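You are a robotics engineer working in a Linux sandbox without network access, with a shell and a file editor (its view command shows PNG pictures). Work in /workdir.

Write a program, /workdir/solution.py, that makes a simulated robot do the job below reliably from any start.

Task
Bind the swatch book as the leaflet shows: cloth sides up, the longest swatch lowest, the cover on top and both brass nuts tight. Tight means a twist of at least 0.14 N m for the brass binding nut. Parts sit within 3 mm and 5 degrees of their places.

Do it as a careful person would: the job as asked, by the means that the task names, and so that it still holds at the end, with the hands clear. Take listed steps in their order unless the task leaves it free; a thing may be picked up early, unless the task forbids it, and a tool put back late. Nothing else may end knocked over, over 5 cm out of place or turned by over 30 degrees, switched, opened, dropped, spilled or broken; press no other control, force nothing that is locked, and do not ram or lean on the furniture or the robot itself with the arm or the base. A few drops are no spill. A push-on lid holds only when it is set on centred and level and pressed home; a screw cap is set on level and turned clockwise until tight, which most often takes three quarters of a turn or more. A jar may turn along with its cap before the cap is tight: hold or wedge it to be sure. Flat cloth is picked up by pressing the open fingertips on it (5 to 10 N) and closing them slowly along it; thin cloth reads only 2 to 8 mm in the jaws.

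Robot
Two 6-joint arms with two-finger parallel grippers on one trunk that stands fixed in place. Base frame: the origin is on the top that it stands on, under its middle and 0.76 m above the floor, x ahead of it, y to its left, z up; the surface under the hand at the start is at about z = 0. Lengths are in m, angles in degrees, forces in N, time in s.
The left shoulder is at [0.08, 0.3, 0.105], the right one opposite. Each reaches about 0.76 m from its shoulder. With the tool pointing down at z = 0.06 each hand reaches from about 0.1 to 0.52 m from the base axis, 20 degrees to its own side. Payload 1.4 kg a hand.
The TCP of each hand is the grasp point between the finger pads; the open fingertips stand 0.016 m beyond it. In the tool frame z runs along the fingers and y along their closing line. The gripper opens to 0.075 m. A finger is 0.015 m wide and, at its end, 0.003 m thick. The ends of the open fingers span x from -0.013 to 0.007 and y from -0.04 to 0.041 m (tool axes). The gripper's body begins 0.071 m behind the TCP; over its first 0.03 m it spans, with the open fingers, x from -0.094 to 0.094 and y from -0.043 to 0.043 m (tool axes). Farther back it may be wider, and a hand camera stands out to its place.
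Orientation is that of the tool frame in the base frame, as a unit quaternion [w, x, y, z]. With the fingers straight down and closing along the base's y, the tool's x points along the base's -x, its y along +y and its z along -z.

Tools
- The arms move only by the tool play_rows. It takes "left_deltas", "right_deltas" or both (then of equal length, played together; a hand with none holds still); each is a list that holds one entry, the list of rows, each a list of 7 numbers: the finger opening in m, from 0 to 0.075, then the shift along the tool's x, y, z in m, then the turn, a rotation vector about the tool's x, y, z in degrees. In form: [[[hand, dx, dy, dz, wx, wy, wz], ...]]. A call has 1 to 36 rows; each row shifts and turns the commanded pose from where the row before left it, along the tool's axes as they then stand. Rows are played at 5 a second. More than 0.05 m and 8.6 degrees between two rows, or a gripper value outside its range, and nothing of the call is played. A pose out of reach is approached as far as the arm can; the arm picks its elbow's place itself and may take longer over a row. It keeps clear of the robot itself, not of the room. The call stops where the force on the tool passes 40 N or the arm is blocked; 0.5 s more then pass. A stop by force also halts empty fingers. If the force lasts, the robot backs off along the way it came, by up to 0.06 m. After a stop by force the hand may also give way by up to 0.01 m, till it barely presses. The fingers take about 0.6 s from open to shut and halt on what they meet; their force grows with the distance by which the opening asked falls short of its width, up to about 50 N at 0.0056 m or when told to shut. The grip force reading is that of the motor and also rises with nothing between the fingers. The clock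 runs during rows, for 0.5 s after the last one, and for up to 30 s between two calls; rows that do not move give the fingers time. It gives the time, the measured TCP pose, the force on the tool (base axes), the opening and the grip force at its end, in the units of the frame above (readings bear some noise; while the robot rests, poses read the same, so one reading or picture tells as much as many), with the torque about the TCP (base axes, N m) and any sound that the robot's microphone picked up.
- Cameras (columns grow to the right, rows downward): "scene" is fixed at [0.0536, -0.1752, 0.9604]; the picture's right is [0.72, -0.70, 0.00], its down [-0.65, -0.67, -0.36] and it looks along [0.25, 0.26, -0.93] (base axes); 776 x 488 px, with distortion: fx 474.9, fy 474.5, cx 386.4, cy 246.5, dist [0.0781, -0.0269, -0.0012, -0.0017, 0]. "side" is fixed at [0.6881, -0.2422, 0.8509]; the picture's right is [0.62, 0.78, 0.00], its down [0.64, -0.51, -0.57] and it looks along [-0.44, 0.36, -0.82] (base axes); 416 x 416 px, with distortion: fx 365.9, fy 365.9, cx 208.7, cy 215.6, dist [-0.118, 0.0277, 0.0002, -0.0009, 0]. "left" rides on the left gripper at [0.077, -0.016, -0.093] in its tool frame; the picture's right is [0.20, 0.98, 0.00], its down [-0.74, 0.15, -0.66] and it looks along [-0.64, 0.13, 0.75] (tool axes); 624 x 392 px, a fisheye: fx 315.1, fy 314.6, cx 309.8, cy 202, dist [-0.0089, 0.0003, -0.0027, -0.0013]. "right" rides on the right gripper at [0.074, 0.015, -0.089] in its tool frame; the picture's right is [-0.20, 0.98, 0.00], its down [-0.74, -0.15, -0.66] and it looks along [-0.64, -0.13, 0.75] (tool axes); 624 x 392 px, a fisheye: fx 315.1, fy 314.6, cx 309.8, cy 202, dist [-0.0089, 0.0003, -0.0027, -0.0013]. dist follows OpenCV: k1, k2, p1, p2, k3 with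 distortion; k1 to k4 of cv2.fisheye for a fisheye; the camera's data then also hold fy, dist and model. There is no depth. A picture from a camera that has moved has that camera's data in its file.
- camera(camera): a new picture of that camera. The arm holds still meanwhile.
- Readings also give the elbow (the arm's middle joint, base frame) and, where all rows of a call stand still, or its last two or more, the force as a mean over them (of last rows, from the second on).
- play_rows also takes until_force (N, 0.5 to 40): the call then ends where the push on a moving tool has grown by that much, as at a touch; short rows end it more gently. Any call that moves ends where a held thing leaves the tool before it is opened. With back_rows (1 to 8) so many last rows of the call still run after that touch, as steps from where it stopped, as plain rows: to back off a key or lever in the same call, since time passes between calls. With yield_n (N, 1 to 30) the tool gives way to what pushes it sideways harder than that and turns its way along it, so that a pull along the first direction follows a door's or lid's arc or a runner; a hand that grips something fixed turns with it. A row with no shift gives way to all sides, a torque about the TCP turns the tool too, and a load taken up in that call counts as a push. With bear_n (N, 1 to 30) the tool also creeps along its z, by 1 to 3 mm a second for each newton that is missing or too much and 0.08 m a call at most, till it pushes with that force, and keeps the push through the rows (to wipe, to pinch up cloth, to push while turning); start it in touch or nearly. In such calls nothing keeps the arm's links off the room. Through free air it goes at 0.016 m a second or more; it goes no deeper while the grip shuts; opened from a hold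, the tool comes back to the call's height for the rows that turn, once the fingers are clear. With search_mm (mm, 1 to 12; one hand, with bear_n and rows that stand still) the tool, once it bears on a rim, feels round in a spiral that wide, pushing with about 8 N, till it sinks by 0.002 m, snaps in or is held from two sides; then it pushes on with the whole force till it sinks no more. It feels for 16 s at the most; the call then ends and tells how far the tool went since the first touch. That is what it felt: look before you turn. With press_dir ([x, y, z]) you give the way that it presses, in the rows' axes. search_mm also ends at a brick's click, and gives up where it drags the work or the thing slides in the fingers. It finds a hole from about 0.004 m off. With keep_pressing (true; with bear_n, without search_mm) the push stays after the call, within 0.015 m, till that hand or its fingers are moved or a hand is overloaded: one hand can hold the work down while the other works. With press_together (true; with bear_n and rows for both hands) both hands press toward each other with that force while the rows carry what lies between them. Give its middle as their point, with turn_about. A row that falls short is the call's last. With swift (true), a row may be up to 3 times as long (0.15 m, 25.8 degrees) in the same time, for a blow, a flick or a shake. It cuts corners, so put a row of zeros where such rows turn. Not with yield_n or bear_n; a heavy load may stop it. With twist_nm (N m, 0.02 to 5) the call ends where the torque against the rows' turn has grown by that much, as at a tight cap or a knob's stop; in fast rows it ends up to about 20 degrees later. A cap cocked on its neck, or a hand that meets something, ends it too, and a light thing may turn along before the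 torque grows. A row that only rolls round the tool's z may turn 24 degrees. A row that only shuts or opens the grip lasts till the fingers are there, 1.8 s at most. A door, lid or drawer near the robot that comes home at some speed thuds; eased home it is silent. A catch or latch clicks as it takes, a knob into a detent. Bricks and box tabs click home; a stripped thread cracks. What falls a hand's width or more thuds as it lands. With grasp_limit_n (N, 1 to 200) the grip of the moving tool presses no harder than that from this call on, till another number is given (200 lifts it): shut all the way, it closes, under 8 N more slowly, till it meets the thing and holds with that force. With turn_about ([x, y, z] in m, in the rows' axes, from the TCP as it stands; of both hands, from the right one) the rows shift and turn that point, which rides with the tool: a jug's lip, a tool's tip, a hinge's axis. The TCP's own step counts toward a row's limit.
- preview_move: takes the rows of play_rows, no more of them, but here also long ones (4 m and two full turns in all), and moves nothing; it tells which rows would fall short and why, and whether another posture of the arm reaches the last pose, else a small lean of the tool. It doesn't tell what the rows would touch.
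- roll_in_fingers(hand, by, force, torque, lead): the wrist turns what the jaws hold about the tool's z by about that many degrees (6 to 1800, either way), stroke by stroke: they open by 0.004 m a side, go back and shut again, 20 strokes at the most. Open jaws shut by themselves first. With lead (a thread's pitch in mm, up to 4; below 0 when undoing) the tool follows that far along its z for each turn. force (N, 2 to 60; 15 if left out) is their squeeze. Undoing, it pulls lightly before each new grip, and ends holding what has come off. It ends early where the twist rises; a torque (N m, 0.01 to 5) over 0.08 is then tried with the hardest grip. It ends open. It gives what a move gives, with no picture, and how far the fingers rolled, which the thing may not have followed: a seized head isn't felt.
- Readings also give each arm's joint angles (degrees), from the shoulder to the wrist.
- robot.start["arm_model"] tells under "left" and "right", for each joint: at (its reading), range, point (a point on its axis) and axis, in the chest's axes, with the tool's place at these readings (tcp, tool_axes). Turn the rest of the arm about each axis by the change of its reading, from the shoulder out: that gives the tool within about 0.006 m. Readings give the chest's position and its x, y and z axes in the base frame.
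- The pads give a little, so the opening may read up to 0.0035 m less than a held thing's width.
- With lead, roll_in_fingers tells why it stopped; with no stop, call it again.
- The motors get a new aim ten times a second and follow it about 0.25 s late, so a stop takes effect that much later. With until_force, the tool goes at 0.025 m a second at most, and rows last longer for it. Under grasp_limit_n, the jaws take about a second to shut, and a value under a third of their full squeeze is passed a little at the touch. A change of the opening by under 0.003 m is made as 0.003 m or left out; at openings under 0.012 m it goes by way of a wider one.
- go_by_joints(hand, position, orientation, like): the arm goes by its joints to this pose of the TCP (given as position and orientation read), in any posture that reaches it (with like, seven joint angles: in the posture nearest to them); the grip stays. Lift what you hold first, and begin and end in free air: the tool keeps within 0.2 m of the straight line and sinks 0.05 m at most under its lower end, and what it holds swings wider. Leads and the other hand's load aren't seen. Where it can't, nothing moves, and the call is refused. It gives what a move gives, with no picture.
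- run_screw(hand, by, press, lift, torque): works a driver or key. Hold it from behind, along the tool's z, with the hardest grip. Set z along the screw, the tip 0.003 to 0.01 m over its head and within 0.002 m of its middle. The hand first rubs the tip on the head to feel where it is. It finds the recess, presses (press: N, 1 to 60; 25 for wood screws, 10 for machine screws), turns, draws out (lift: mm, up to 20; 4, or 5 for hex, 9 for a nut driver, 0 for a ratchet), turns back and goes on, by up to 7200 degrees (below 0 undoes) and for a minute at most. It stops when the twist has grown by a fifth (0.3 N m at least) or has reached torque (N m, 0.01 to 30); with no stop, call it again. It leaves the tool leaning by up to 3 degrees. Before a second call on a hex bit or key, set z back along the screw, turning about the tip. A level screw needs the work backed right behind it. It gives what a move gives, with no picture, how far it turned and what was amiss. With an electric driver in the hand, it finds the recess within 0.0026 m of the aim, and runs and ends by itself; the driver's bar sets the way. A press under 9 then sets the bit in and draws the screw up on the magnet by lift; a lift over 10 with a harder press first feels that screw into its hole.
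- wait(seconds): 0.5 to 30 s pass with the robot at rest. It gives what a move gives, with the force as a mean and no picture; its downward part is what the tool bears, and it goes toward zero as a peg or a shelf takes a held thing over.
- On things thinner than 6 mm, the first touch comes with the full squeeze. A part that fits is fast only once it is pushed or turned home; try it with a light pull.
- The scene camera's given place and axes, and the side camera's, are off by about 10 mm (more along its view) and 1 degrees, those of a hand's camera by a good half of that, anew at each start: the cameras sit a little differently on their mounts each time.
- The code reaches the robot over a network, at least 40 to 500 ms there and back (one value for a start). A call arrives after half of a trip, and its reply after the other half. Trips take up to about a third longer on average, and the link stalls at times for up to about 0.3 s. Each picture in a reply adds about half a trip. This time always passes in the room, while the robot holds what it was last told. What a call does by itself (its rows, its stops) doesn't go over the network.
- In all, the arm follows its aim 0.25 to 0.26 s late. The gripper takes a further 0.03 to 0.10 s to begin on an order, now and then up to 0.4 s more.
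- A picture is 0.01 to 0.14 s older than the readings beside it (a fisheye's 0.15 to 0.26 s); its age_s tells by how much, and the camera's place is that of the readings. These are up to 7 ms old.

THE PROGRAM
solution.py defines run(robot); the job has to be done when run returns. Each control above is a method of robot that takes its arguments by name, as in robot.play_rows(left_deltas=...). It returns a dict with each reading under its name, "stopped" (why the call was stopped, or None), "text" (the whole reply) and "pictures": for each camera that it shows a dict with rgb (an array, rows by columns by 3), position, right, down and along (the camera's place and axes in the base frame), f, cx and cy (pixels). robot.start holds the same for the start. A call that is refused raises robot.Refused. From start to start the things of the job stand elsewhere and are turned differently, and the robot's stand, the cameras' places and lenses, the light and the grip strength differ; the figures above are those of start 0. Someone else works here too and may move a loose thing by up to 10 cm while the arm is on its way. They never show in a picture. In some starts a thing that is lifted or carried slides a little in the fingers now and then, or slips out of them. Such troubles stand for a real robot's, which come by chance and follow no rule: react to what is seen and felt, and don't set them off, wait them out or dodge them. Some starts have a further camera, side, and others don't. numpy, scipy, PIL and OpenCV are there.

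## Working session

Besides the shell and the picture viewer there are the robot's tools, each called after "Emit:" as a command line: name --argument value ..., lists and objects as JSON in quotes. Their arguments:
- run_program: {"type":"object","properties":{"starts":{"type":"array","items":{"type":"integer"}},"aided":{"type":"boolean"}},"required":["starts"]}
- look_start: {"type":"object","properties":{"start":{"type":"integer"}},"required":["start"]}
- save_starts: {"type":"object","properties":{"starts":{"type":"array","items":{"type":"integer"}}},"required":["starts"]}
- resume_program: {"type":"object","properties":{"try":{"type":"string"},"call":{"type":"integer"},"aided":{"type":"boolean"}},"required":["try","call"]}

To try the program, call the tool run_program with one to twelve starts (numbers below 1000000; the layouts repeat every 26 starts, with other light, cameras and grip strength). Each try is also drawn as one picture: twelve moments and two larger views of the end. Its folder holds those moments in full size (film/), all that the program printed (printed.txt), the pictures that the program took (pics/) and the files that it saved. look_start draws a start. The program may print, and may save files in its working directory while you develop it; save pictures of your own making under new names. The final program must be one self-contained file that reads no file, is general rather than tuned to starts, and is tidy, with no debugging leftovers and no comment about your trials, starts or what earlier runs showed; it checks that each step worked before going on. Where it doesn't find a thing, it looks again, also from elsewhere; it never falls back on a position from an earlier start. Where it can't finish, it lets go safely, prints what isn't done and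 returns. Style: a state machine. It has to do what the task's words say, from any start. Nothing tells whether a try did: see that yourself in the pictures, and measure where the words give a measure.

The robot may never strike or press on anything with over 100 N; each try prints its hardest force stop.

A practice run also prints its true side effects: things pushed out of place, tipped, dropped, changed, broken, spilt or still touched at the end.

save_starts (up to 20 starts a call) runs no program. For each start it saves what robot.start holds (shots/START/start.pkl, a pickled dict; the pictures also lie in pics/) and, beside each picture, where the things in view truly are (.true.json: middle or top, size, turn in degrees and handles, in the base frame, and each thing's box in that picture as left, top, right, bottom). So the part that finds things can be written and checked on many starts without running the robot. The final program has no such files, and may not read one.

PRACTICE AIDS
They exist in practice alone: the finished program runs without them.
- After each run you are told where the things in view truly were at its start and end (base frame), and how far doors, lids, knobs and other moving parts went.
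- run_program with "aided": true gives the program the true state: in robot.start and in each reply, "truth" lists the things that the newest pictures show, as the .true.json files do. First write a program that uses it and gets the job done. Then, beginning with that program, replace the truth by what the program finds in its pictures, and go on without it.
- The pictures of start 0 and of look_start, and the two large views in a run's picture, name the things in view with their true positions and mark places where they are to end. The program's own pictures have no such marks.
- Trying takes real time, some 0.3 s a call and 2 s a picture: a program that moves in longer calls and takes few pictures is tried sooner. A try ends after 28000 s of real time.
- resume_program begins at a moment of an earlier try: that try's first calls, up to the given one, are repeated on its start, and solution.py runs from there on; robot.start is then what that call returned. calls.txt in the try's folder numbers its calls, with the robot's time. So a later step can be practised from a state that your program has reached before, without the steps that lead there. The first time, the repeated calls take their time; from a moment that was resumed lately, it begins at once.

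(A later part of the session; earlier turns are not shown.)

View /workdir/v/m.png

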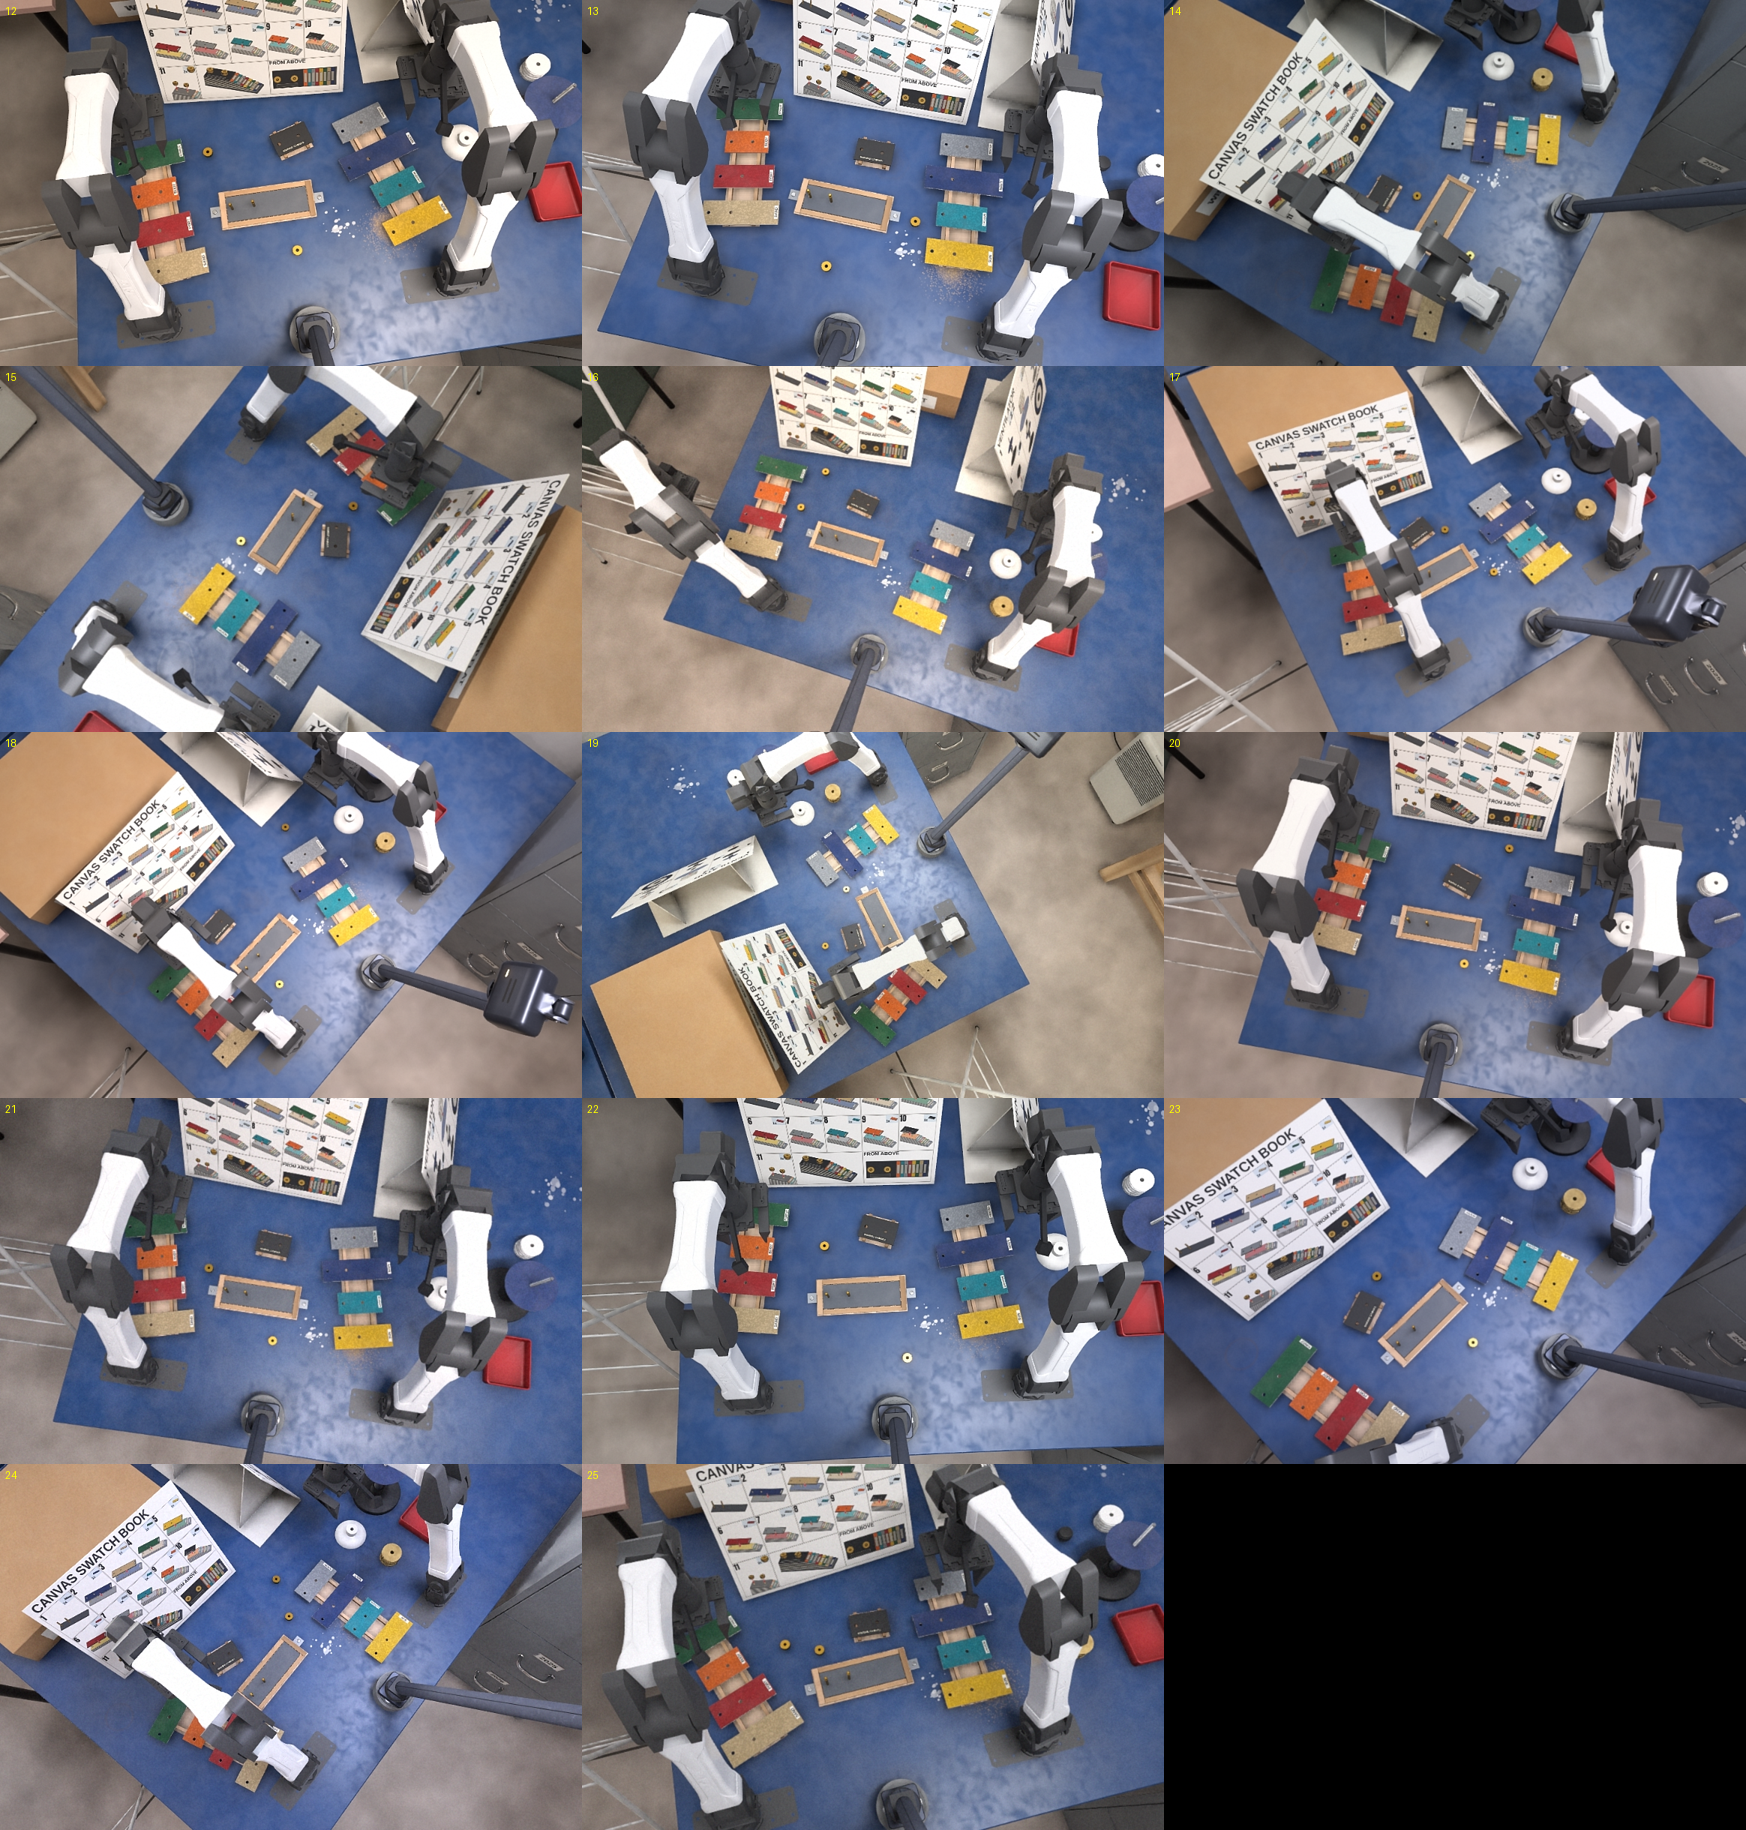

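```bash
cd /workdir; ls runs runs/*; python3 -c "
from PIL import Image
im=Image.open('runs/003_start25/pics/000_scene.png'); im.resize((1552,976),Image.LANCZOS).save('v/a.png')
"
```

```text
runs:
003_start25

runs/003_start25:
pics
```

View /workdir/v/a.png

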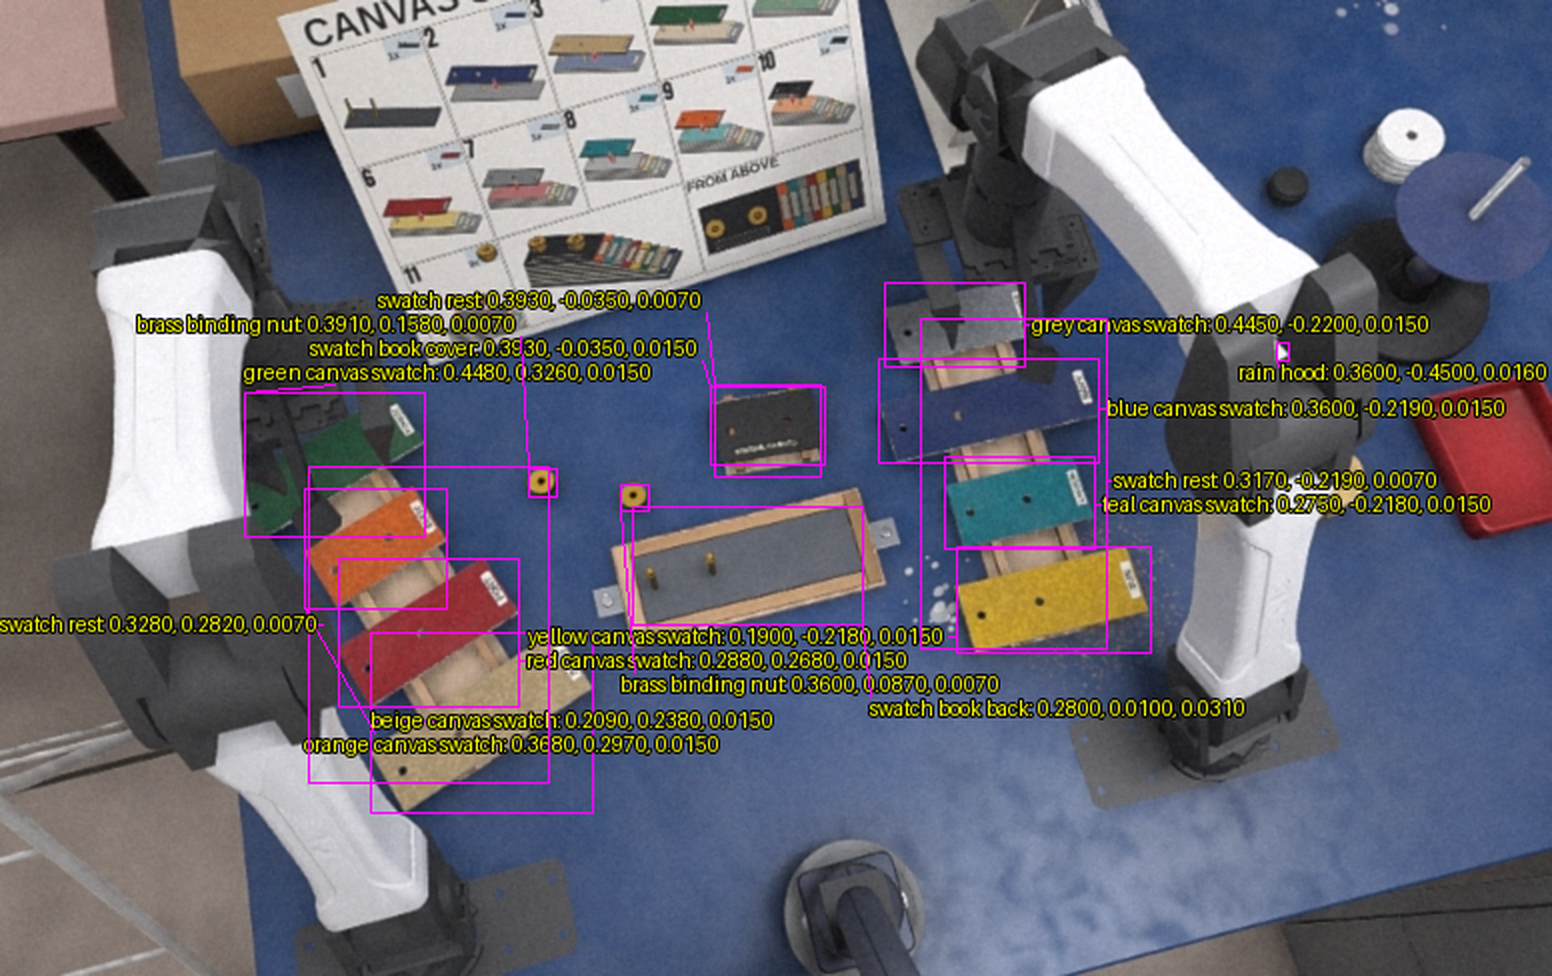

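```bash
mkdir -p /workdir/dev; cd /workdir; cat > dev/base.py <<'EOF'
import numpy as np, cv2, pickle, json
from scipy.spatial.transform import Rotation as Rot
def load(s): return pickle.load(open(f'/workdir/shots/{s}/start.pkl','rb'))
def truth(s):
    T={}
    for c in ['scene','left','right','side']:
        try:
            for x in json.load(open(f'/workdir/shots/{s}/pics/000_{c}.true.json'))['things']:
                T[(x['name'],tuple(x['centre']))]=x
        except FileNotFoundError: pass
    return list(T.values())
def camRT(p):
    R=np.array([p['right'],p['down'],p['along']]).T
    u,_,v=np.linalg.svd(R); return u@v,np.array(p['position'])
def proj_cam(p,X):
    X=np.asarray(X,float); d=p['dist']
    if p['model']=='fisheye':
        r=np.hypot(X[...,0],X[...,1])+1e-12; th=np.arctan2(r,X[...,2]); t2=th*th
        s=th*(1+t2*(d[0]+t2*(d[1]+t2*(d[2]+t2*d[3]))))/r
        x,y=X[...,0]*s,X[...,1]*s
    else:
        a,b=X[...,0]/X[...,2],X[...,1]/X[...,2]; r2=a*a+b*b
        k=1+r2*(d[0]+r2*(d[1]+r2*d[4]))
        x=a*k+2*d[2]*a*b+d[3]*(r2+2*a*a); y=b*k+d[2]*(r2+2*b*b)+2*d[3]*a*b
    return np.stack([p['f']*x+p['cx'],p['fy']*y+p['cy']],-1)
def proj(p,X):
    R,t=camRT(p); return proj_cam(p,(np.asarray(X)-t)@R)
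def ortho(p,z,x0,x1,y0,y1,res):
    xs=np.arange(x1,x0,-res); ys=np.arange(y1,y0,-res)
    X=np.stack(np.broadcast_arrays(xs[:,None],ys[None,:],z),-1)
    uv=proj(p,X).astype(np.float32)
    return cv2.remap(p['rgb'],uv[...,0],uv[...,1],cv2.INTER_CUBIC)
EOF
python3 -c "
import sys; sys.path.insert(0,'dev')
from base import *
M=np.zeros((4*200,7*260,3),np.uint8)
for s in range(26):
    o=ortho(load(s)['pictures']['scene'],0.012,0.12,0.42,-0.11,0.28,0.0015)[:200,:260].copy()
    for x in (0.2,0.3,0.4): cv2.line(o,(0,int((0.42-x)/.0015)),(8,int((0.42-x)/.0015)),(255,255,0))
    for y in (-0.1,0,0.1,0.2): cv2.line(o,(int((0.28-y)/.0015),190),(int((0.28-y)/.0015),200),(255,255,0))
    cv2.putText(o,str(s),(5,15),0,0.5,(255,255,255))
    M[s//7*200:s//7*200+200,s%7*260:s%7*260+260]=o
cv2.imwrite('v/m.png',M[...,::-1])
"
```

```text
(no output)
```

View /workdir/v/m.png

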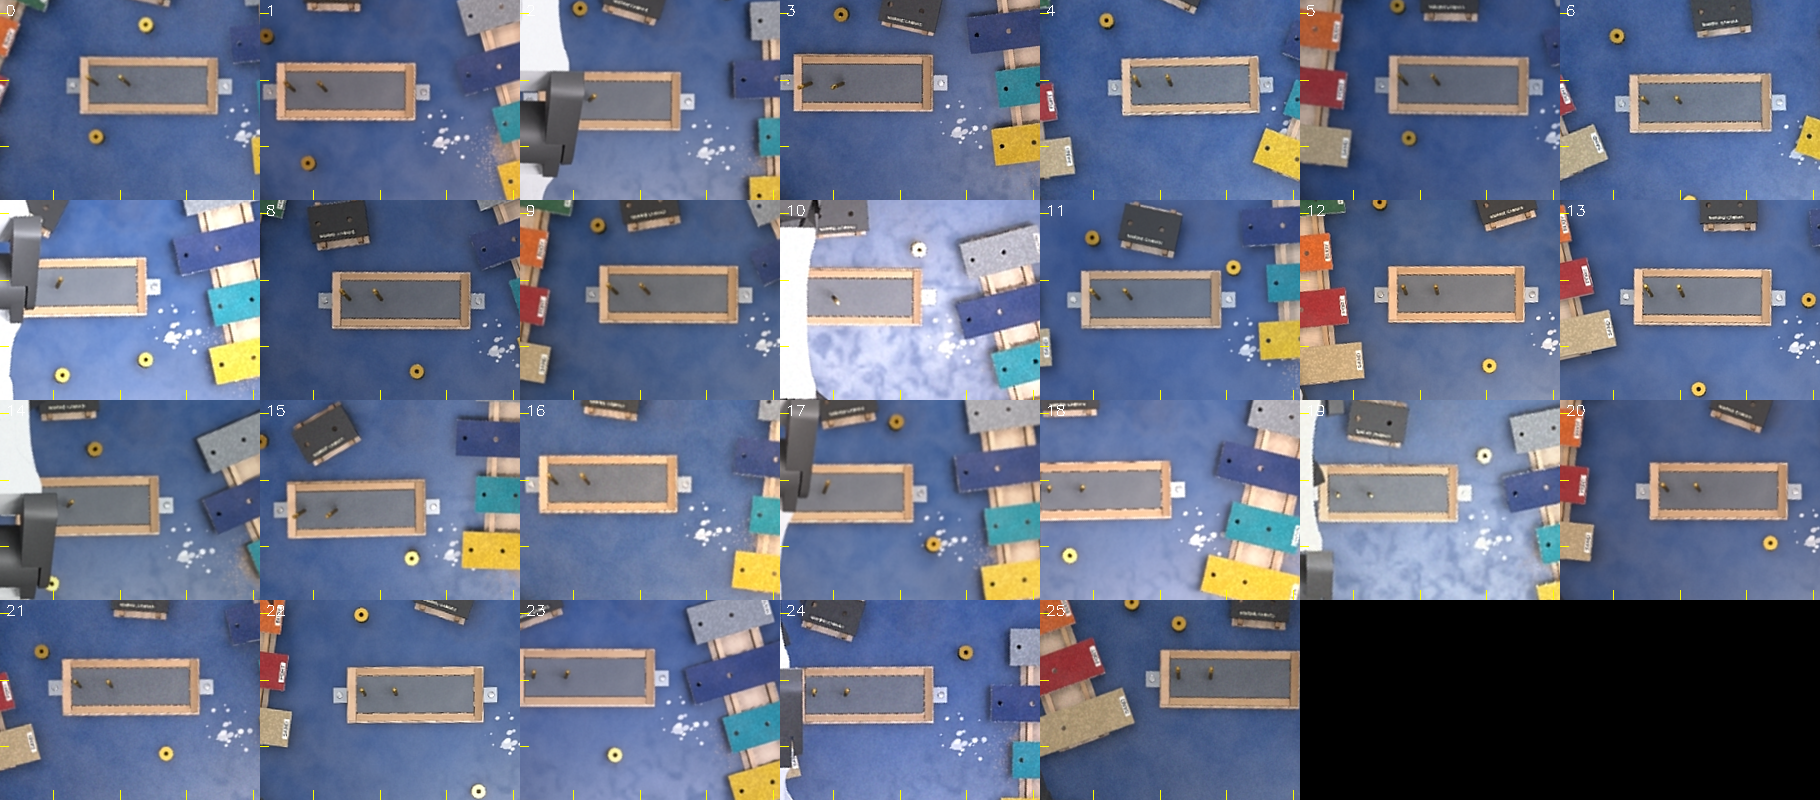

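```bash
cd /workdir; cat >> dev/base.py <<'EOF'
class Kin:
    def __init__(s,start,side):
        m=start['arm_model'][side]; k=[0,1,3,4,5,6]
        s.at=np.radians(m['at'])[k]; s.rng=np.radians(m['range'])[k]
        s.pt=np.array(m['point'])[k]+[0,0,0.105]; s.ax=np.array(m['axis'])[k]; s.ax/=np.linalg.norm(s.ax,axis=1)[:,None]
        s.tcp=np.array(m['tcp'])+[0,0,0.105]; u,_,v=np.linalg.svd(np.array(m['tool_axes']).T); s.R0=u@v
    def fk(s,q):
        R=np.eye(3); t=np.zeros(3); P=[];A=[]
        for i in range(6):
            p=R@s.pt[i]+t; a=R@s.ax[i]; P.append(p);A.append(a)
            Q=cv2.Rodrigues(a*(q[i]-s.at[i]))[0]; R=Q@R; t=Q@(t-p)+p
        x=R@s.tcp+t; P=np.array(P);A=np.array(A)
        return x,R@s.R0,np.vstack([np.cross(A,x-P).T,A.T])
    def ik(s,x,R,q0=None):
        q=s.at.copy() if q0 is None else q0.copy()
        if q0 is None: q[0]=s.at[0]+s.ax[0][2]*np.arctan2(x[1]-s.pt[0][1],x[0]-s.pt[0][0])
        for _ in range(100):
            a,B,J=s.fk(q); e=np.r_[x-a,0.2*Rot.from_matrix(R@B.T).as_rotvec()]; J=J*np.array([1,1,1,.2,.2,.2])[:,None]
            d=np.linalg.solve(J.T@J+1e-5*np.eye(6),J.T@e); q+=d*min(1,0.3/(np.abs(d).max()+1e-9))
            if np.linalg.norm(e)<1e-5: break
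        return q,np.linalg.norm(e)
def down(yaw):
    c,s=np.cos(np.radians(yaw)),np.sin(np.radians(yaw)); x=np.array([c,s,0]); z=np.array([0,0,-1.]); return np.array([x,np.cross(z,x),z]).T
EOF
cat > dev/reach.py <<'EOF'
from base import *
for s in range(26):
    st=load(s); K={k:Kin(st,k) for k in ('left','right')}; out=[]
    for x in truth(s):
        if 'canvas' in x['name'] or 'cover'==x['name'].split()[-1]:
            c=np.array(x['centre']); L=x['size'][0]; u=np.array([np.cos(np.radians(x['yaw'])),np.sin(np.radians(x['yaw'])),0])
            side='left' if x['name'].split()[0] in('beige','green','red','orange') else 'right'
            r=[]
            for flip,g in ((180,0.04),(0,0.04),(0,0.06)):
                p=c+u*(g-L/2)+[0,0,0.01]
                q,e=K[side].ik(p,down(x['yaw']+flip)); q=np.degrees(q); q[5]=(q[5]+180)%360-180
                bad=(q<np.degrees(K[side].rng[:,0]))|(q>np.degrees(K[side].rng[:,1]))
                r.append(f"{q[5]:4.0f}"+('!' if bad[:5].any() or e>1e-3 else ' '))
            out.append(x['name'][:4]+''.join(r[:2]))
    print(f'{s:2d}','|'.join(out))
st=load(0); K={k:Kin(st,k) for k in ('left','right')}
for jy in (0.01,0.06,0.16,0.19):
  for side in K:
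    for yaw in (90,-90):
        q,e=K[side].ik(np.array([0.28,jy+0.05,0.05]),down(yaw)); print(jy,side,yaw,np.degrees(q).round(),round(e,4))
EOF
cd dev; python3 reach.py
```

```text
 0 blue 111  -56 |beig-138   27 |gree-108   61 |yell 127  -35 |red -118   45 |grey 103  -65 |teal 111  -51 |oran-108   58 |swat 143  -32!
 1 blue 112  -55 |beig-119   43 |gree-102   68 |yell 128  -35 |red -107   57 |grey 104  -65 |teal 113  -51 |oran-100   67 |swat 140! -35!
 2 blue 125  -44 |beig-120   37 |gree -99   68 |yell 151  -20 |red -104   56 |grey 114  -55 |teal 130  -37 |oran -96   67 |swat 153! -24!
 3 blue 119  -51 |beig-164   11 |gree-120   49 |yell 136  -32 |red -140   28 |grey 110  -60 |teal 121  -46 |oran-124   43 |swat 149  -26!
 4 blue 139  -32 |beig -94   49 |gree -90   76 |yell 174   -4 |red  -87   68 |grey 125  -45 |teal 150  -21 |oran -85   77 |swat 158  -19!
 5 blue 103  -63 |beig -96   52 |gree -91   76 |yell 111  -45 |red  -89   68 |grey  97  -71 |teal 100  -61 |oran -86   77 |swat 133  -40!
 6 blue 126  -44 |beig -59   81 |gree -79   88 |yell 152  -20 |red  -67   89 |grey 115  -54 |teal 131  -36 |oran -70   93 |swat 123  -49!
 7 blue 117  -51 |beig-168    8 |gree-122   47 |yell 135  -32 |red -144   26 |grey 109  -61 |teal 120  -47 |oran-126   41 |swat 174!  -5!
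 8 blue  99  -68 |beig-128   33 |gree-103   65 |yell 102  -56 |red -110   51 |grey  94  -75 |teal  95  -68 |oran-101   63 |swat 132! -41!
 9 blue  94  -71 |beig-109   43 |gree -96   72 |yell  92  -59 |red  -97   61 |grey  90  -78 |teal  87  -72 |oran -92   72 |swat 124  -49!
10 blue 121  -46 |beig-127   37 |gree-105   64 |yell 149  -21 |red -112   52 |grey 111  -58 |teal 126  -39 |oran-104   62 |swat 137! -38!
11 blue 117  -52 |beig-101   51 |gree -93   74 |yell 133  -35 |red  -93   66 |grey 109  -61 |teal 119  -48 |oran -89   75 |swat 151  -24!
12 blue  91  -74 |beig -76   61 |gree -85   81 |yell  84  -62 |red  -77   77 |grey  86  -81 |teal  82  -76 |oran -78   84 |swat 106  -63 
13 blue 104  -63 |beig -68   78 |gree -81   86 |yell 112  -47 |red  -72   87 |grey  97  -71 |teal 101  -62 |oran -74   90 |swat 126  -46!
14 blue 110  -57 |beig -98   53 |gree -92   76 |yell 126  -35 |red  -91   68 |grey 101  -66 |teal 109  -52 |oran -87   77 |swat 137! -37!
15 blue 121  -49 |beig-136   31 |gree-110   60 |yell 140  -29 |red -121   46 |grey 112  -58 |teal 124  -43 |oran-111   57 |swat 111! -61!
16 blue 132  -38 |beig-129   35 |gree-106   63 |yell 162  -12 |red -114   50 |grey 120  -50 |teal 140  -29 |oran-105   61 |swat 148! -28!
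17 blue 122  -47 |beig-142   26 |gree-110   59 |yell 145  -24 |red -122   43 |grey 112  -57 |teal 126  -40 |oran-111   55 |swat 129! -45!
18 blue 145  -28 |beig-129   31 |gree-103   65 |yell 177   -2 |red -110   50 |grey 131  -40 |teal 156  -17 |oran-101   63 |swat 141! -34!
19 blue 119  -49 |beig -91   62 |gree -90   79 |yell 142  -25 |red  -87   74 |grey 108  -60 |teal 122  -43 |oran -85   80 |swat 153! -24!
20 blue 113  -54 |beig-108   47 |gree -96   72 |yell 132  -32 |red  -97   63 |grey 105  -64 |teal 114  -49 |oran -92   72 |swat 150  -25!
21 blue  99  -67 |beig -67   69 |gree -82   84 |yell 103  -54 |red  -72   82 |grey  94  -75 |teal  95  -67 |oran -74   88 |swat 134  -39!
22 blue 100  -66 |beig-108   50 |gree -97   72 |yell 105  -50 |red  -99   64 |grey  94  -74 |teal  95  -65 |oran -94   72 |swat 146  -28!
23 blue 117  -50 |beig-127   34 |gree-103   65 |yell 139  -27 |red -110   52 |grey 108  -61 |teal 120  -44 |oran-101   63 |swat 126! -48!
24 blue 133  -36 |beig -99   47 |gree -92   74 |yell 170   -7 |red  -90   66 |grey 120  -49 |teal 144  -25 |oran -87   75 |swat 162! -15!
25 blue 107  -59 |beig -47  101 |gree -73   94 |yell 119  -39 |red  -58  101 |grey  99  -69 |teal 105  -56 |oran -64  101 |swat 128  -43 
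0.01 left 90 [ 52.  21.  97.  62.  90. -38.] 0.0
0.01 left -90 [ 42.   7. 114.  59.  90. 132.] 0.0
0.01 right 90 [ 55.  27.  89.  65.  90. 145.] 0.0
0.01 right -90 [ 61.  45.  58.  76.  90. -29.] 0.0
0.06 left 90 [ 47.  13. 107.  60.  90. -43.] 0.0
0.06 left -90 [ 34.   1. 121.  58.  90. 124.] 0.0
0.06 right 90 [ 59.  36.  74.  70.  90. 149.] 0.0
0.06 right -90 [ 64.  74.   3. 103.  90. -26.] 0.0024
0.16 left 90 [ 31.  -0. 122.  58.  90. -59.] 0.0
0.16 left -90 [ 12.  -8. 129.  59.  90. 102.] 0.0
0.16 right 90 [ 65.  64.  25.  91.  90. 155.] 0.0127
0.16 right -90 [ 68.  76.   5.  98.  90. -22.] 0.0864
0.19 left 90 [ 25.  -4. 125.  58.  90. -65.] 0.0
0.19 left -90 [  4.  -9. 130.  59.  90.  94.] 0.0
0.19 right 90 [ 66.  67.  21.  92.  90. 156.] 0.038
0.19 right -90 [ 69.  77.   5.  97.  90. -21.] 0.1119
```

```bash
cd /workdir; cat > dev/exp_head.py <<'EOF'
import numpy as np, cv2, pickle, os, sys
from scipy.spatial.transform import Rotation as Rot
np.set_printoptions(precision=4,suppress=True,linewidth=200)
def down(yaw):
    c,s=np.cos(np.radians(yaw)),np.sin(np.radians(yaw)); x=np.array([c,s,0]); z=np.array([0,0,-1.]); return np.array([x,np.cross(z,x),z]).T
def quatR(q): return Rot.from_quat([q[1],q[2],q[3],q[0]]).as_matrix()
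LOG=[]
class H:
    def __init__(s,robot,side):
        s.r=robot; s.side=side; s.take(robot.start); s.cp,s.cR=s.p.copy(),s.R.copy(); s.g=0.075
    def take(s,r):
        s.last=r; s.p=np.array(r[s.side+'_position']); s.R=quatR(r[s.side+'_orientation'])
    def rows(s,rows,tag='',**kw):
        r=s.r.play_rows(**{s.side+'_deltas':[[list(map(float,x)) for x in rows]]},**kw)
        for x in rows:
            s.cp=s.cp+s.cR@np.array(x[1:4]); s.cR=s.cR@Rot.from_rotvec(np.radians(x[4:7])).as_matrix()
        s.take(r); s.show(tag,r); return r
    def show(s,tag,r):
        print(f"{tag:10s} t={r['t']:.1f} p={s.p} err_mm={((s.p-s.cp)*1e3).round(1)} err_deg={np.degrees(Rot.from_matrix(s.R@s.cR.T).as_rotvec()).round(1)} F={r[s.side+'_wrist_force']} op={r[s.side+'_opening']} gf={r[s.side+'_grip_force']} {r['stopped'] or ''} {list(r.get('pictures',{}))}")
        LOG.append(dict(tag=tag,side=s.side,cp=s.cp.copy(),cR=s.cR.copy(),r=r))
    def plan(s,p,R,step=0.03,turn=7,n=None):
        w=Rot.from_matrix(s.cR.T@R).as_rotvec(); d=np.array(p)-s.cp
        n=n or int(max(1,np.ceil(np.linalg.norm(d)/step),np.ceil(np.degrees(np.linalg.norm(w))/turn)))
        rows=[];C=s.cR.copy()
        for i in range(n):
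            rows.append([s.g,*(C.T@d/n),*np.degrees(w/n)]); C=C@Rot.from_rotvec(w/n).as_matrix()
        return rows
    def go(s,p,R=None,tag='',hold=0,step=0.03,n=None,**kw):
        return s.rows(s.plan(p,s.cR if R is None else R,step,n=n)+[[s.g,0,0,0,0,0,0]]*hold,tag,**kw)
    def pic(s,tag='pic',cam=None):
        r=s.r.camera(camera=cam or s.side)
        if s.side+'_position' in r: s.take(r); s.show(tag,r)
        else: print(tag,list(r)); LOG.append(dict(tag=tag,side=s.side,r=r))
        return r
EOF
cat dev/exp_head.py > solution.py; cat >> solution.py <<'EOF'
def run(robot):
    print(os.getcwd(), os.path.exists('/workdir/dev'), [a for a in dir(robot) if a[0]!='_'])
    L=H(robot,'left')
    r=L.rows([[0.075,0,0,0,0,0,0]],'zero'); print(r['text']); print(list(r))
    L.rows([[0.075,0,0,0,0,0,0]],'zero')
    L.go([0.38,0.28,0.16],down(180),'up')
    L.go([0.28,0.10,0.12],down(90),'over'); 
    L.rows([[0.075,0,0,0,0,0,0]],'zero')
    r=L.pic(); print(r['text'])
    L.go([0.28,0.10,0.085],down(90),'lower'); L.pic()
    for ax in range(3):
        for sg,n in ((1,5),(-1,8)):
            for i in range(n):
                d=np.zeros(3); d[ax]=sg*0.001
                L.go(L.cp+d,tag=f'ax{ax} {sg}')
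            L.pic()
    for p in ([0.24,0.10,0.085],[0.28,0.10,0.085],[0.32,0.10,0.085],[0.28,0.10,0.085],[0.28,0.06,0.085],[0.28,0.10,0.15],[0.28,0.02,0.15]):
        L.go(p,tag='mv'); L.pic()
    pickle.dump((robot.start,LOG),open('log.pkl','wb'))
EOF
```

```text
(no output)
```

Emit:
run_program --starts '[0]' --aided true

```text
start 0: the program ran to its end; ended at 51 s after 67 calls; force stops 0; side effects: none; picture: runs/004_start0/film.png
truly, at the start (base frame, m): blue canvas swatch middle [0.349, -0.154, 0.015], turned -84.0 degrees; beige canvas swatch middle [0.205, 0.372, 0.015], turned -112.0 degrees; green canvas swatch middle [0.442, 0.278, 0.015], turned -112.0 degrees; yellow canvas swatch middle [0.18, -0.172, 0.015], turned -84.0 degrees; red canvas swatch middle [0.284, 0.341, 0.015], turned -112.0 degrees; grey canvas swatch middle [0.433, -0.145, 0.015], turned -84.0 degrees; teal canvas swatch middle [0.264, -0.163, 0.015], turned -84.0 degrees; orange canvas swatch middle [0.363, 0.31, 0.015], turned -112.0 degrees; swatch book cover middle [0.443, 0.063, 0.015], turned -102.0 degrees; brass binding nut middle [0.37, 0.063, 0.007], turned -168.0 degrees; brass binding nut middle [0.2, 0.138, 0.007], turned -106.0 degrees; swatch rest middle [0.323, 0.325, 0.007], turned -112.0 degrees; rain hood middle [0.36, -0.4, 0.016], turned 0.0 degrees; swatch rest middle [0.306, -0.158, 0.007], turned -84.0 degrees; cracked louver middle [0.23, -0.41, 0.017], turned 0.0 degrees; knurled hood nut middle [0.5, -0.49, 0.012], turned 0.0 degrees
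truly, at the end (base frame, m): blue canvas swatch middle [0.349, -0.154, 0.015], turned -84.0 degrees; beige canvas swatch middle [0.205, 0.372, 0.015], turned -112.0 degrees; green canvas swatch middle [0.442, 0.278, 0.015], turned -112.0 degrees; yellow canvas swatch middle [0.18, -0.172, 0.015], turned -84.0 degrees; red canvas swatch middle [0.284, 0.341, 0.015], turned -112.0 degrees; grey canvas swatch middle [0.433, -0.145, 0.015], turned -84.0 degrees; teal canvas swatch middle [0.264, -0.163, 0.015], turned -84.0 degrees; orange canvas swatch middle [0.363, 0.31, 0.015], turned -112.0 degrees; swatch book cover middle [0.443, 0.063, 0.015], turned -102.0 degrees; brass binding nut middle [0.37, 0.063, 0.007], turned -168.0 degrees; brass binding nut middle [0.2, 0.138, 0.007], turned -106.0 degrees; swatch book back middle [0.28, 0.06, 0.031], turned -90.0 degrees; rain hood middle [0.36, -0.4, 0.016], turned 0.0 degrees; swatch rest middle [0.306, -0.158, 0.007], turned -84.0 degrees; swatch rest middle [0.443, 0.063, 0.007], turned -102.0 degrees; cracked louver middle [0.23, -0.41, 0.017], turned 0.0 degrees
_deg=[ 0.  -0.   0.2] F=[-2.9, 2.5, -3.0] op=0.0749 gf=0.0  []
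pic ['stopped', 'text', 'taken', 'truth', 'pictures']
ax2 -1     t=35.7 p=[0.2774 0.0984 0.0892] err_mm=[0.4 1.4 0.2] err_deg=[-0.2  0.   0.2] F=[-0.1, -0.1, -0.1] op=0.0749 gf=0.1  []
ax2 -1     t=36.5 p=[0.2774 0.0984 0.0891] err_mm=[0.4 1.4 1.1] err_deg=[-0.1 -0.1  0.2] F=[-0.2, 0.2, 0.2] op=0.0749 gf=0.1  []
ax2 -1     t=37.4 p=[0.2778 0.0979 0.0888] err_mm=[0.8 0.9 1.8] err_deg=[-0.2 -0.2  0.2] F=[0.7, 0.3, 0.0] op=0.0749 gf=0.0  []
ax2 -1     t=38.2 p=[0.2783 0.097  0.0884] err_mm=[1.3 0.  2.4] err_deg=[-0.3 -0.2  0.2] F=[0.0, 0.4, 1.8] op=0.0749 gf=0.0  []
ax2 -1     t=39.0 p=[0.2783 0.0974 0.0872] err_mm=[1.3 0.4 2.2] err_deg=[-0.3 -0.2  0.2] F=[1.1, -0.5, 1.4] op=0.0749 gf=0.1  []
ax2 -1     t=39.9 p=[0.2777 0.0978 0.0858] err_mm=[0.7 0.8 1.8] err_deg=[-0.2 -0.2  0.2] F=[1.5, -0.6, 1.2] op=0.0749 gf=0.0  []
ax2 -1     t=40.7 p=[0.2776 0.0977 0.0858] err_mm=[0.6 0.7 2.8] err_deg=[-0.2 -0.2  0.2] F=[1.0, 0.2, 0.7] op=0.0749 gf=0.1  []
ax2 -1     t=41.5 p=[0.2772 0.0974 0.0836] err_mm=[0.2 0.4 1.6] err_deg=[-0.2 -0.1  0.2] F=[-0.2, 0.3, 1.1] op=0.0749 gf=0.1  []
pic ['stopped', 'text', 'taken', 'truth', 'pictures']
mv         t=42.7 p=[0.2424 0.1003 0.084 ] err_mm=[ 2.4  0.3 -1. ] err_deg=[0.1 0.1 0.2] F=[4.1, -3.6, 1.3] op=0.0749 gf=0.1  []
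pic ['stopped', 'text', 'taken', 'truth', 'pictures']
mv         t=44.0 p=[0.2783 0.1001 0.0842] err_mm=[-1.7  0.1 -0.8] err_deg=[-0.1 -0.1  0.2] F=[-5.2, 4.2, -3.2] op=0.0749 gf=0.1  []
pic ['stopped', 'text', 'taken', 'truth', 'pictures']
mv         t=45.2 p=[0.3171 0.0993 0.0845] err_mm=[-2.9 -0.7 -0.5] err_deg=[-0.1 -0.2  0.2] F=[-4.2, 2.9, -1.8] op=0.0749 gf=0.1  []
pic ['stopped', 'text', 'taken', 'truth', 'pictures']
mv         t=46.4 p=[0.2807 0.0994 0.0825] err_mm=[ 0.7 -0.6 -2.5] err_deg=[0.1 0.1 0.2] F=[5.1, -3.7, 2.0] op=0.0749 gf=0.0  []
pic ['stopped', 'text', 'taken', 'truth', 'pictures']
mv         t=47.6 p=[0.2793 0.0626 0.084 ] err_mm=[-0.7  2.6 -1. ] err_deg=[-0.1 -0.1  0.1] F=[-1.5, 4.5, -1.0] op=0.0749 gf=0.1  []
pic ['stopped', 'text', 'taken', 'truth', 'pictures']
mv         t=49.0 p=[0.2787 0.1001 0.1461] err_mm=[-1.3  0.1 -3.9] err_deg=[0.3 0.3 0.2] F=[-1.2, 0.7, -2.4] op=0.0749 gf=0.1  []
pic ['stopped', 'text', 'taken', 'truth', 'pictures']
mv         t=50.5 p=[0.2798 0.0213 0.1481] err_mm=[-0.2  1.3 -1.9] err_deg=[-0.2  0.   0.2] F=[-3.4, 7.7, -5.8] op=0.0749 gf=0.0  []
pic ['stopped', 'text', 'taken', 'truth', 'pictures']
```

```bash
cd /workdir; ls runs/004_start0 ; ls runs/004_start0/pics | head -8; grep -v "^pic" runs/004_start0/printed.txt | cut -c1-260 | head -75 | sed 's/op=0.07.*//'; head -5 runs/004_start0/calls.txt | cut -c1-200
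```

```text
calls.txt
film
film.png
log.pkl
pics
printed.txt
solution.py
000_left.json
000_left.png
000_right.json
000_right.png
000_scene.json
000_scene.png
000_side.json
000_side.png
/workdir/runs/004_start0 True ['Refused', 'start']
zero       t=0.8 p=[0.3956 0.2963 0.1174] err_mm=[ 0.  -0.2  0. ] err_deg=[-0.  -0.  -0.1] F=[0.4, -1.2, 0.6] 
t: 0.8
left_position: [0.3956, 0.2963, 0.1174]
left_orientation: [-0.009, 0.001, 1.0, -0.002]
left_wrist_force: [0.4, -1.2, 0.6]
left_mean force: [-0.47, -0.13, -0.02]
left_wrist_torque: [0.02, 0.0, 0.02]
left_opening: 0.0749
left_grip_force: 0.1
left_joint angles: [0.4, 25.1, 0.0, 75.8, 80.1, 89.7, 0.4]
left_elbow: [0.192, 0.299, 0.3441]
right_position: [0.3971, -0.2969, 0.1223]
right_orientation: [-0.012, 0.001, 1.0, 0.002]
right_wrist_force: [0.0, 0.5, 0.6]
right_mean force: [0.17, 0.07, 0.09]
right_wrist_torque: [0.0, 0.01, 0.02]
right_opening: 0.0749
right_grip_force: 0.1
right_joint angles: [0.4, 25.8, 0.0, 73.7, 81.9, 89.8, 0.5]
right_elbow: [0.195, -0.299, 0.343]
left joints allow a turn about the tool's z of: [120.0, -120.0]
chest position: [-0.0002, 0.0002, 0.105]
chest axes: [[1.0, 0.0, 0.0], [0.0, 1.0, 0.0], [0.0, 0.0, 1.0]]
['stopped', 'text', 't', 'left_position', 'left_orientation', 'left_wrist_force', 'left_mean force', 'left_wrist_torque', 'left_opening', 'left_grip_force', 'left_joint angles', 'left_elbow', 'right_position', 'right_orientation', 'right_wrist_force', 'right_m
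zero       t=1.6 p=[0.3956 0.2963 0.1174] err_mm=[ 0.  -0.2  0. ] err_deg=[-0.  -0.  -0.1] F=[0.3, 0.2, -0.3] 
up         t=2.7 p=[0.3798 0.2815 0.1569] err_mm=[-0.2  1.5 -3.1] err_deg=[-0.3  0.3 -0.1] F=[-2.2, 1.0, -3.0] 
over       t=5.9 p=[0.2811 0.1009 0.1224] err_mm=[1.1 0.9 2.4] err_deg=[-0.4 -0.4  0.8] F=[0.0, 0.2, 2.2] 
zero       t=6.7 p=[0.2804 0.1001 0.1213] err_mm=[0.4 0.1 1.3] err_deg=[-0.2 -0.2  0.5] F=[-0.2, -0.6, 1.0] 
taken
lower      t=7.9 p=[0.2813 0.0995 0.0871] err_mm=[ 1.3 -0.5  2.1] err_deg=[-0.3 -0.3  0.3] F=[0.8, -0.2, 2.8] 
ax0 1      t=9.1 p=[0.2811 0.0994 0.0872] err_mm=[ 0.1 -0.6  2.2] err_deg=[-0.3 -0.3  0.3] F=[-0.7, -0.9, 0.8] 
ax0 1      t=9.9 p=[0.2814 0.0997 0.0866] err_mm=[-0.6 -0.3  1.6] err_deg=[-0.2 -0.2  0.3] F=[-0.7, 0.4, -0.3] 
ax0 1      t=10.8 p=[0.2818 0.0998 0.0856] err_mm=[-1.2 -0.2  0.6] err_deg=[ 0.  -0.   0.3] F=[-1.3, 1.0, -0.2] 
ax0 1      t=11.6 p=[0.2826 0.1004 0.0856] err_mm=[-1.4  0.4  0.6] err_deg=[ 0.  -0.   0.3] F=[-1.6, 0.4, 0.3] 
ax0 1      t=12.4 p=[0.2836 0.1004 0.0851] err_mm=[-1.4  0.4  0.1] err_deg=[ 0.  -0.   0.3] F=[-3.0, 1.4, -2.6] 
ax0 -1     t=13.4 p=[0.2826 0.0993 0.0853] err_mm=[-1.4 -0.7  0.3] err_deg=[-0.2  0.   0.1] F=[2.8, -2.6, 1.1] 
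ax0 -1     t=14.3 p=[0.2833 0.0999 0.0849] err_mm=[ 0.3 -0.1 -0.1] err_deg=[ 0.  -0.   0.2] F=[-0.1, -0.2, 0.1] 
ax0 -1     t=15.1 p=[0.2826 0.1    0.0842] err_mm=[ 0.6  0.  -0.8] err_deg=[0.  0.2 0.2] F=[1.0, -2.2, -0.8] 
ax0 -1     t=15.9 p=[0.2818 0.1001 0.0837] err_mm=[ 0.8  0.1 -1.3] err_deg=[0.1 0.1 0.1] F=[1.8, -1.0, 0.6] 
ax0 -1     t=16.8 p=[0.2814 0.1    0.084 ] err_mm=[ 1.4  0.  -1. ] err_deg=[0.1 0.1 0.1] F=[1.4, -1.7, 0.0] 
ax0 -1     t=17.6 p=[0.2804 0.1007 0.0842] err_mm=[ 1.4  0.7 -0.8] err_deg=[0.1 0.1 0.1] F=[1.4, -1.9, -0.1] 
ax0 -1     t=18.4 p=[0.2794 0.1    0.0845] err_mm=[ 1.4  0.  -0.5] err_deg=[0.1 0.1 0. ] F=[1.1, -0.8, -0.4] 
ax0 -1     t=19.2 p=[0.2775 0.1004 0.0836] err_mm=[ 0.5  0.4 -1.4] err_deg=[0.2 0.2 0. ] F=[2.0, -1.8, 0.8] 
ax1 1      t=20.2 p=[0.2771 0.101  0.084 ] err_mm=[ 0.1  0.  -1. ] err_deg=[0.1 0.2 0.1] F=[0.9, -1.8, 0.2] 
ax1 1      t=21.1 p=[0.2775 0.1017 0.0843] err_mm=[ 0.5 -0.3 -0.7] err_deg=[0.1 0.1 0.1] F=[0.6, -2.3, 1.0] 
ax1 1      t=21.9 p=[0.2771 0.1025 0.0836] err_mm=[ 0.1 -0.5 -1.4] err_deg=[0.2 0.2 0.2] F=[2.7, -3.7, 1.0] 
ax1 1      t=22.7 p=[0.2765 0.1033 0.0839] err_mm=[-0.5 -0.7 -1.1] err_deg=[0.2 0.2 0.2] F=[1.3, -0.9, 0.9] 
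ax1 1      t=23.6 p=[0.2768 0.1045 0.0833] err_mm=[-0.2 -0.5 -1.7] err_deg=[0.2 0.2 0.1] F=[0.8, -2.3, 0.5] 
ax1 -1     t=24.6 p=[0.2765 0.1043 0.0834] err_mm=[-0.5  0.3 -1.6] err_deg=[0.2 0.2 0. ] F=[0.1, -1.4, 0.6] 
ax1 -1     t=25.4 p=[0.2764 0.1042 0.0833] err_mm=[-0.6  1.2 -1.7] err_deg=[0.2 0.2 0. ] F=[0.1, 0.1, -0.4] 
ax1 -1     t=26.2 p=[0.2761 0.1032 0.0836] err_mm=[-0.9  1.2 -1.4] err_deg=[ 0.1  0.2 -0.2] F=[-1.2, 1.9, -0.8] 
ax1 -1     t=27.1 p=[0.2766 0.1025 0.0844] err_mm=[-0.4  1.5 -0.6] err_deg=[-0.  0.  0.] F=[-1.6, 1.6, -0.9] 
ax1 -1     t=27.9 p=[0.2775 0.1008 0.0848] err_mm=[ 0.5  0.8 -0.2] err_deg=[-0.2  0.   0. ] F=[-3.1, 5.8, -2.7] 
ax1 -1     t=28.7 p=[0.2769 0.1    0.0852] err_mm=[-0.1  1.   0.2] err_deg=[-0.1 -0.1  0. ] F=[-1.0, 1.9, -0.3] 
ax1 -1     t=29.5 p=[0.2762 0.0987 0.0852] err_mm=[-0.8  0.7  0.2] err_deg=[-0.1 -0.1  0. ] F=[-2.7, 3.8, -0.5] 
ax1 -1     t=30.4 p=[0.2766 0.0984 0.0854] err_mm=[-0.4  1.4  0.4] err_deg=[-0.1 -0.1  0. ] F=[-0.9, 1.0, -1.6] 
ax2 1      t=31.4 p=[0.277  0.0982 0.0864] err_mm=[0.  1.2 0.4] err_deg=[-0.2 -0.2  0. ] F=[-1.9, 1.8, 0.1] 
ax2 1      t=32.2 p=[0.277  0.0981 0.0864] err_mm=[ 0.   1.1 -0.6] err_deg=[-0.2 -0.2  0. ] F=[-1.0, 2.3, -1.4] 
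ax2 1      t=33.0 p=[0.2771 0.0981 0.0871] err_mm=[ 0.1  1.1 -0.9] err_deg=[-0.1 -0.1  0. ] F=[-0.5, 2.1, -1.5] 
ax2 1      t=33.9 p=[0.2779 0.0984 0.0886] err_mm=[ 0.9  1.4 -0.4] err_deg=[-0.1 -0.1  0.2] F=[-1.0, 3.0, -0.9] 
ax2 1      t=34.7 p=[0.2775 0.0988 0.0892] err_mm=[ 0.5  1.8 -0.8] err_deg=[ 0.  -0.   0.2] F=[-2.9, 2.5, -3.0] 
ax2 -1     t=35.7 p=[0.2774 0.0984 0.0892] err_mm=[0.4 1.4 0.2] err_deg=[-0.2  0.   0.2] F=[-0.1, -0.1, -0.1] 
ax2 -1     t=36.5 p=[0.2774 0.0984 0.0891] err_mm=[0.4 1.4 1.1] err_deg=[-0.1 -0.1  0.2] F=[-0.2, 0.2, 0.2] 
ax2 -1     t=37.4 p=[0.2778 0.0979 0.0888] err_mm=[0.8 0.9 1.8] err_deg=[-0.2 -0.2  0.2] F=[0.7, 0.3, 0.0] 
ax2 -1     t=38.2 p=[0.2783 0.097  0.0884] err_mm=[1.3 0.  2.4] err_deg=[-0.3 -0.2  0.2] F=[0.0, 0.4, 1.8] 
ax2 -1     t=39.0 p=[0.2783 0.0974 0.0872] err_mm=[1.3 0.4 2.2] err_deg=[-0.3 -0.2  0.2] F=[1.1, -0.5, 1.4] 
ax2 -1     t=39.9 p=[0.2777 0.0978 0.0858] err_mm=[0.7 0.8 1.8] err_deg=[-0.2 -0.2  0.2] F=[1.5, -0.6, 1.2] 
ax2 -1     t=40.7 p=[0.2776 0.0977 0.0858] err_mm=[0.6 0.7 2.8] err_deg=[-0.2 -0.2  0.2] F=[1.0, 0.2, 0.7] 
ax2 -1     t=41.5 p=[0.2772 0.0974 0.0836] err_mm=[0.2 0.4 1.6] err_deg=[-0.2 -0.1  0.2] F=[-0.2, 0.3, 1.1] 
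mv         t=42.7 p=[0.2424 0.1003 0.084 ] err_mm=[ 2.4  0.3 -1. ] err_deg=[0.1 0.1 0.2] F=[4.1, -3.6, 1.3] 
mv         t=44.0 p=[0.2783 0.1001 0.0842] err_mm=[-1.7  0.1 -0.8] err_deg=[-0.1 -0.1  0.2] F=[-5.2, 4.2, -3.2] 
mv         t=45.2 p=[0.3171 0.0993 0.0845] err_mm=[-2.9 -0.7 -0.5] err_deg=[-0.1 -0.2  0.2] F=[-4.2, 2.9, -1.8] 
mv         t=46.4 p=[0.2807 0.0994 0.0825] err_mm=[ 0.7 -0.6 -2.5] err_deg=[0.1 0.1 0.2] F=[5.1, -3.7, 2.0] 
mv         t=47.6 p=[0.2793 0.0626 0.084 ] err_mm=[-0.7  2.6 -1. ] err_deg=[-0.1 -0.1  0.1] F=[-1.5, 4.5, -1.0] 
1 0.8 s play_rows
2 1.6 s play_rows
3 2.7 s play_rows
4 5.9 s play_rows
5 6.7 s play_rows
```

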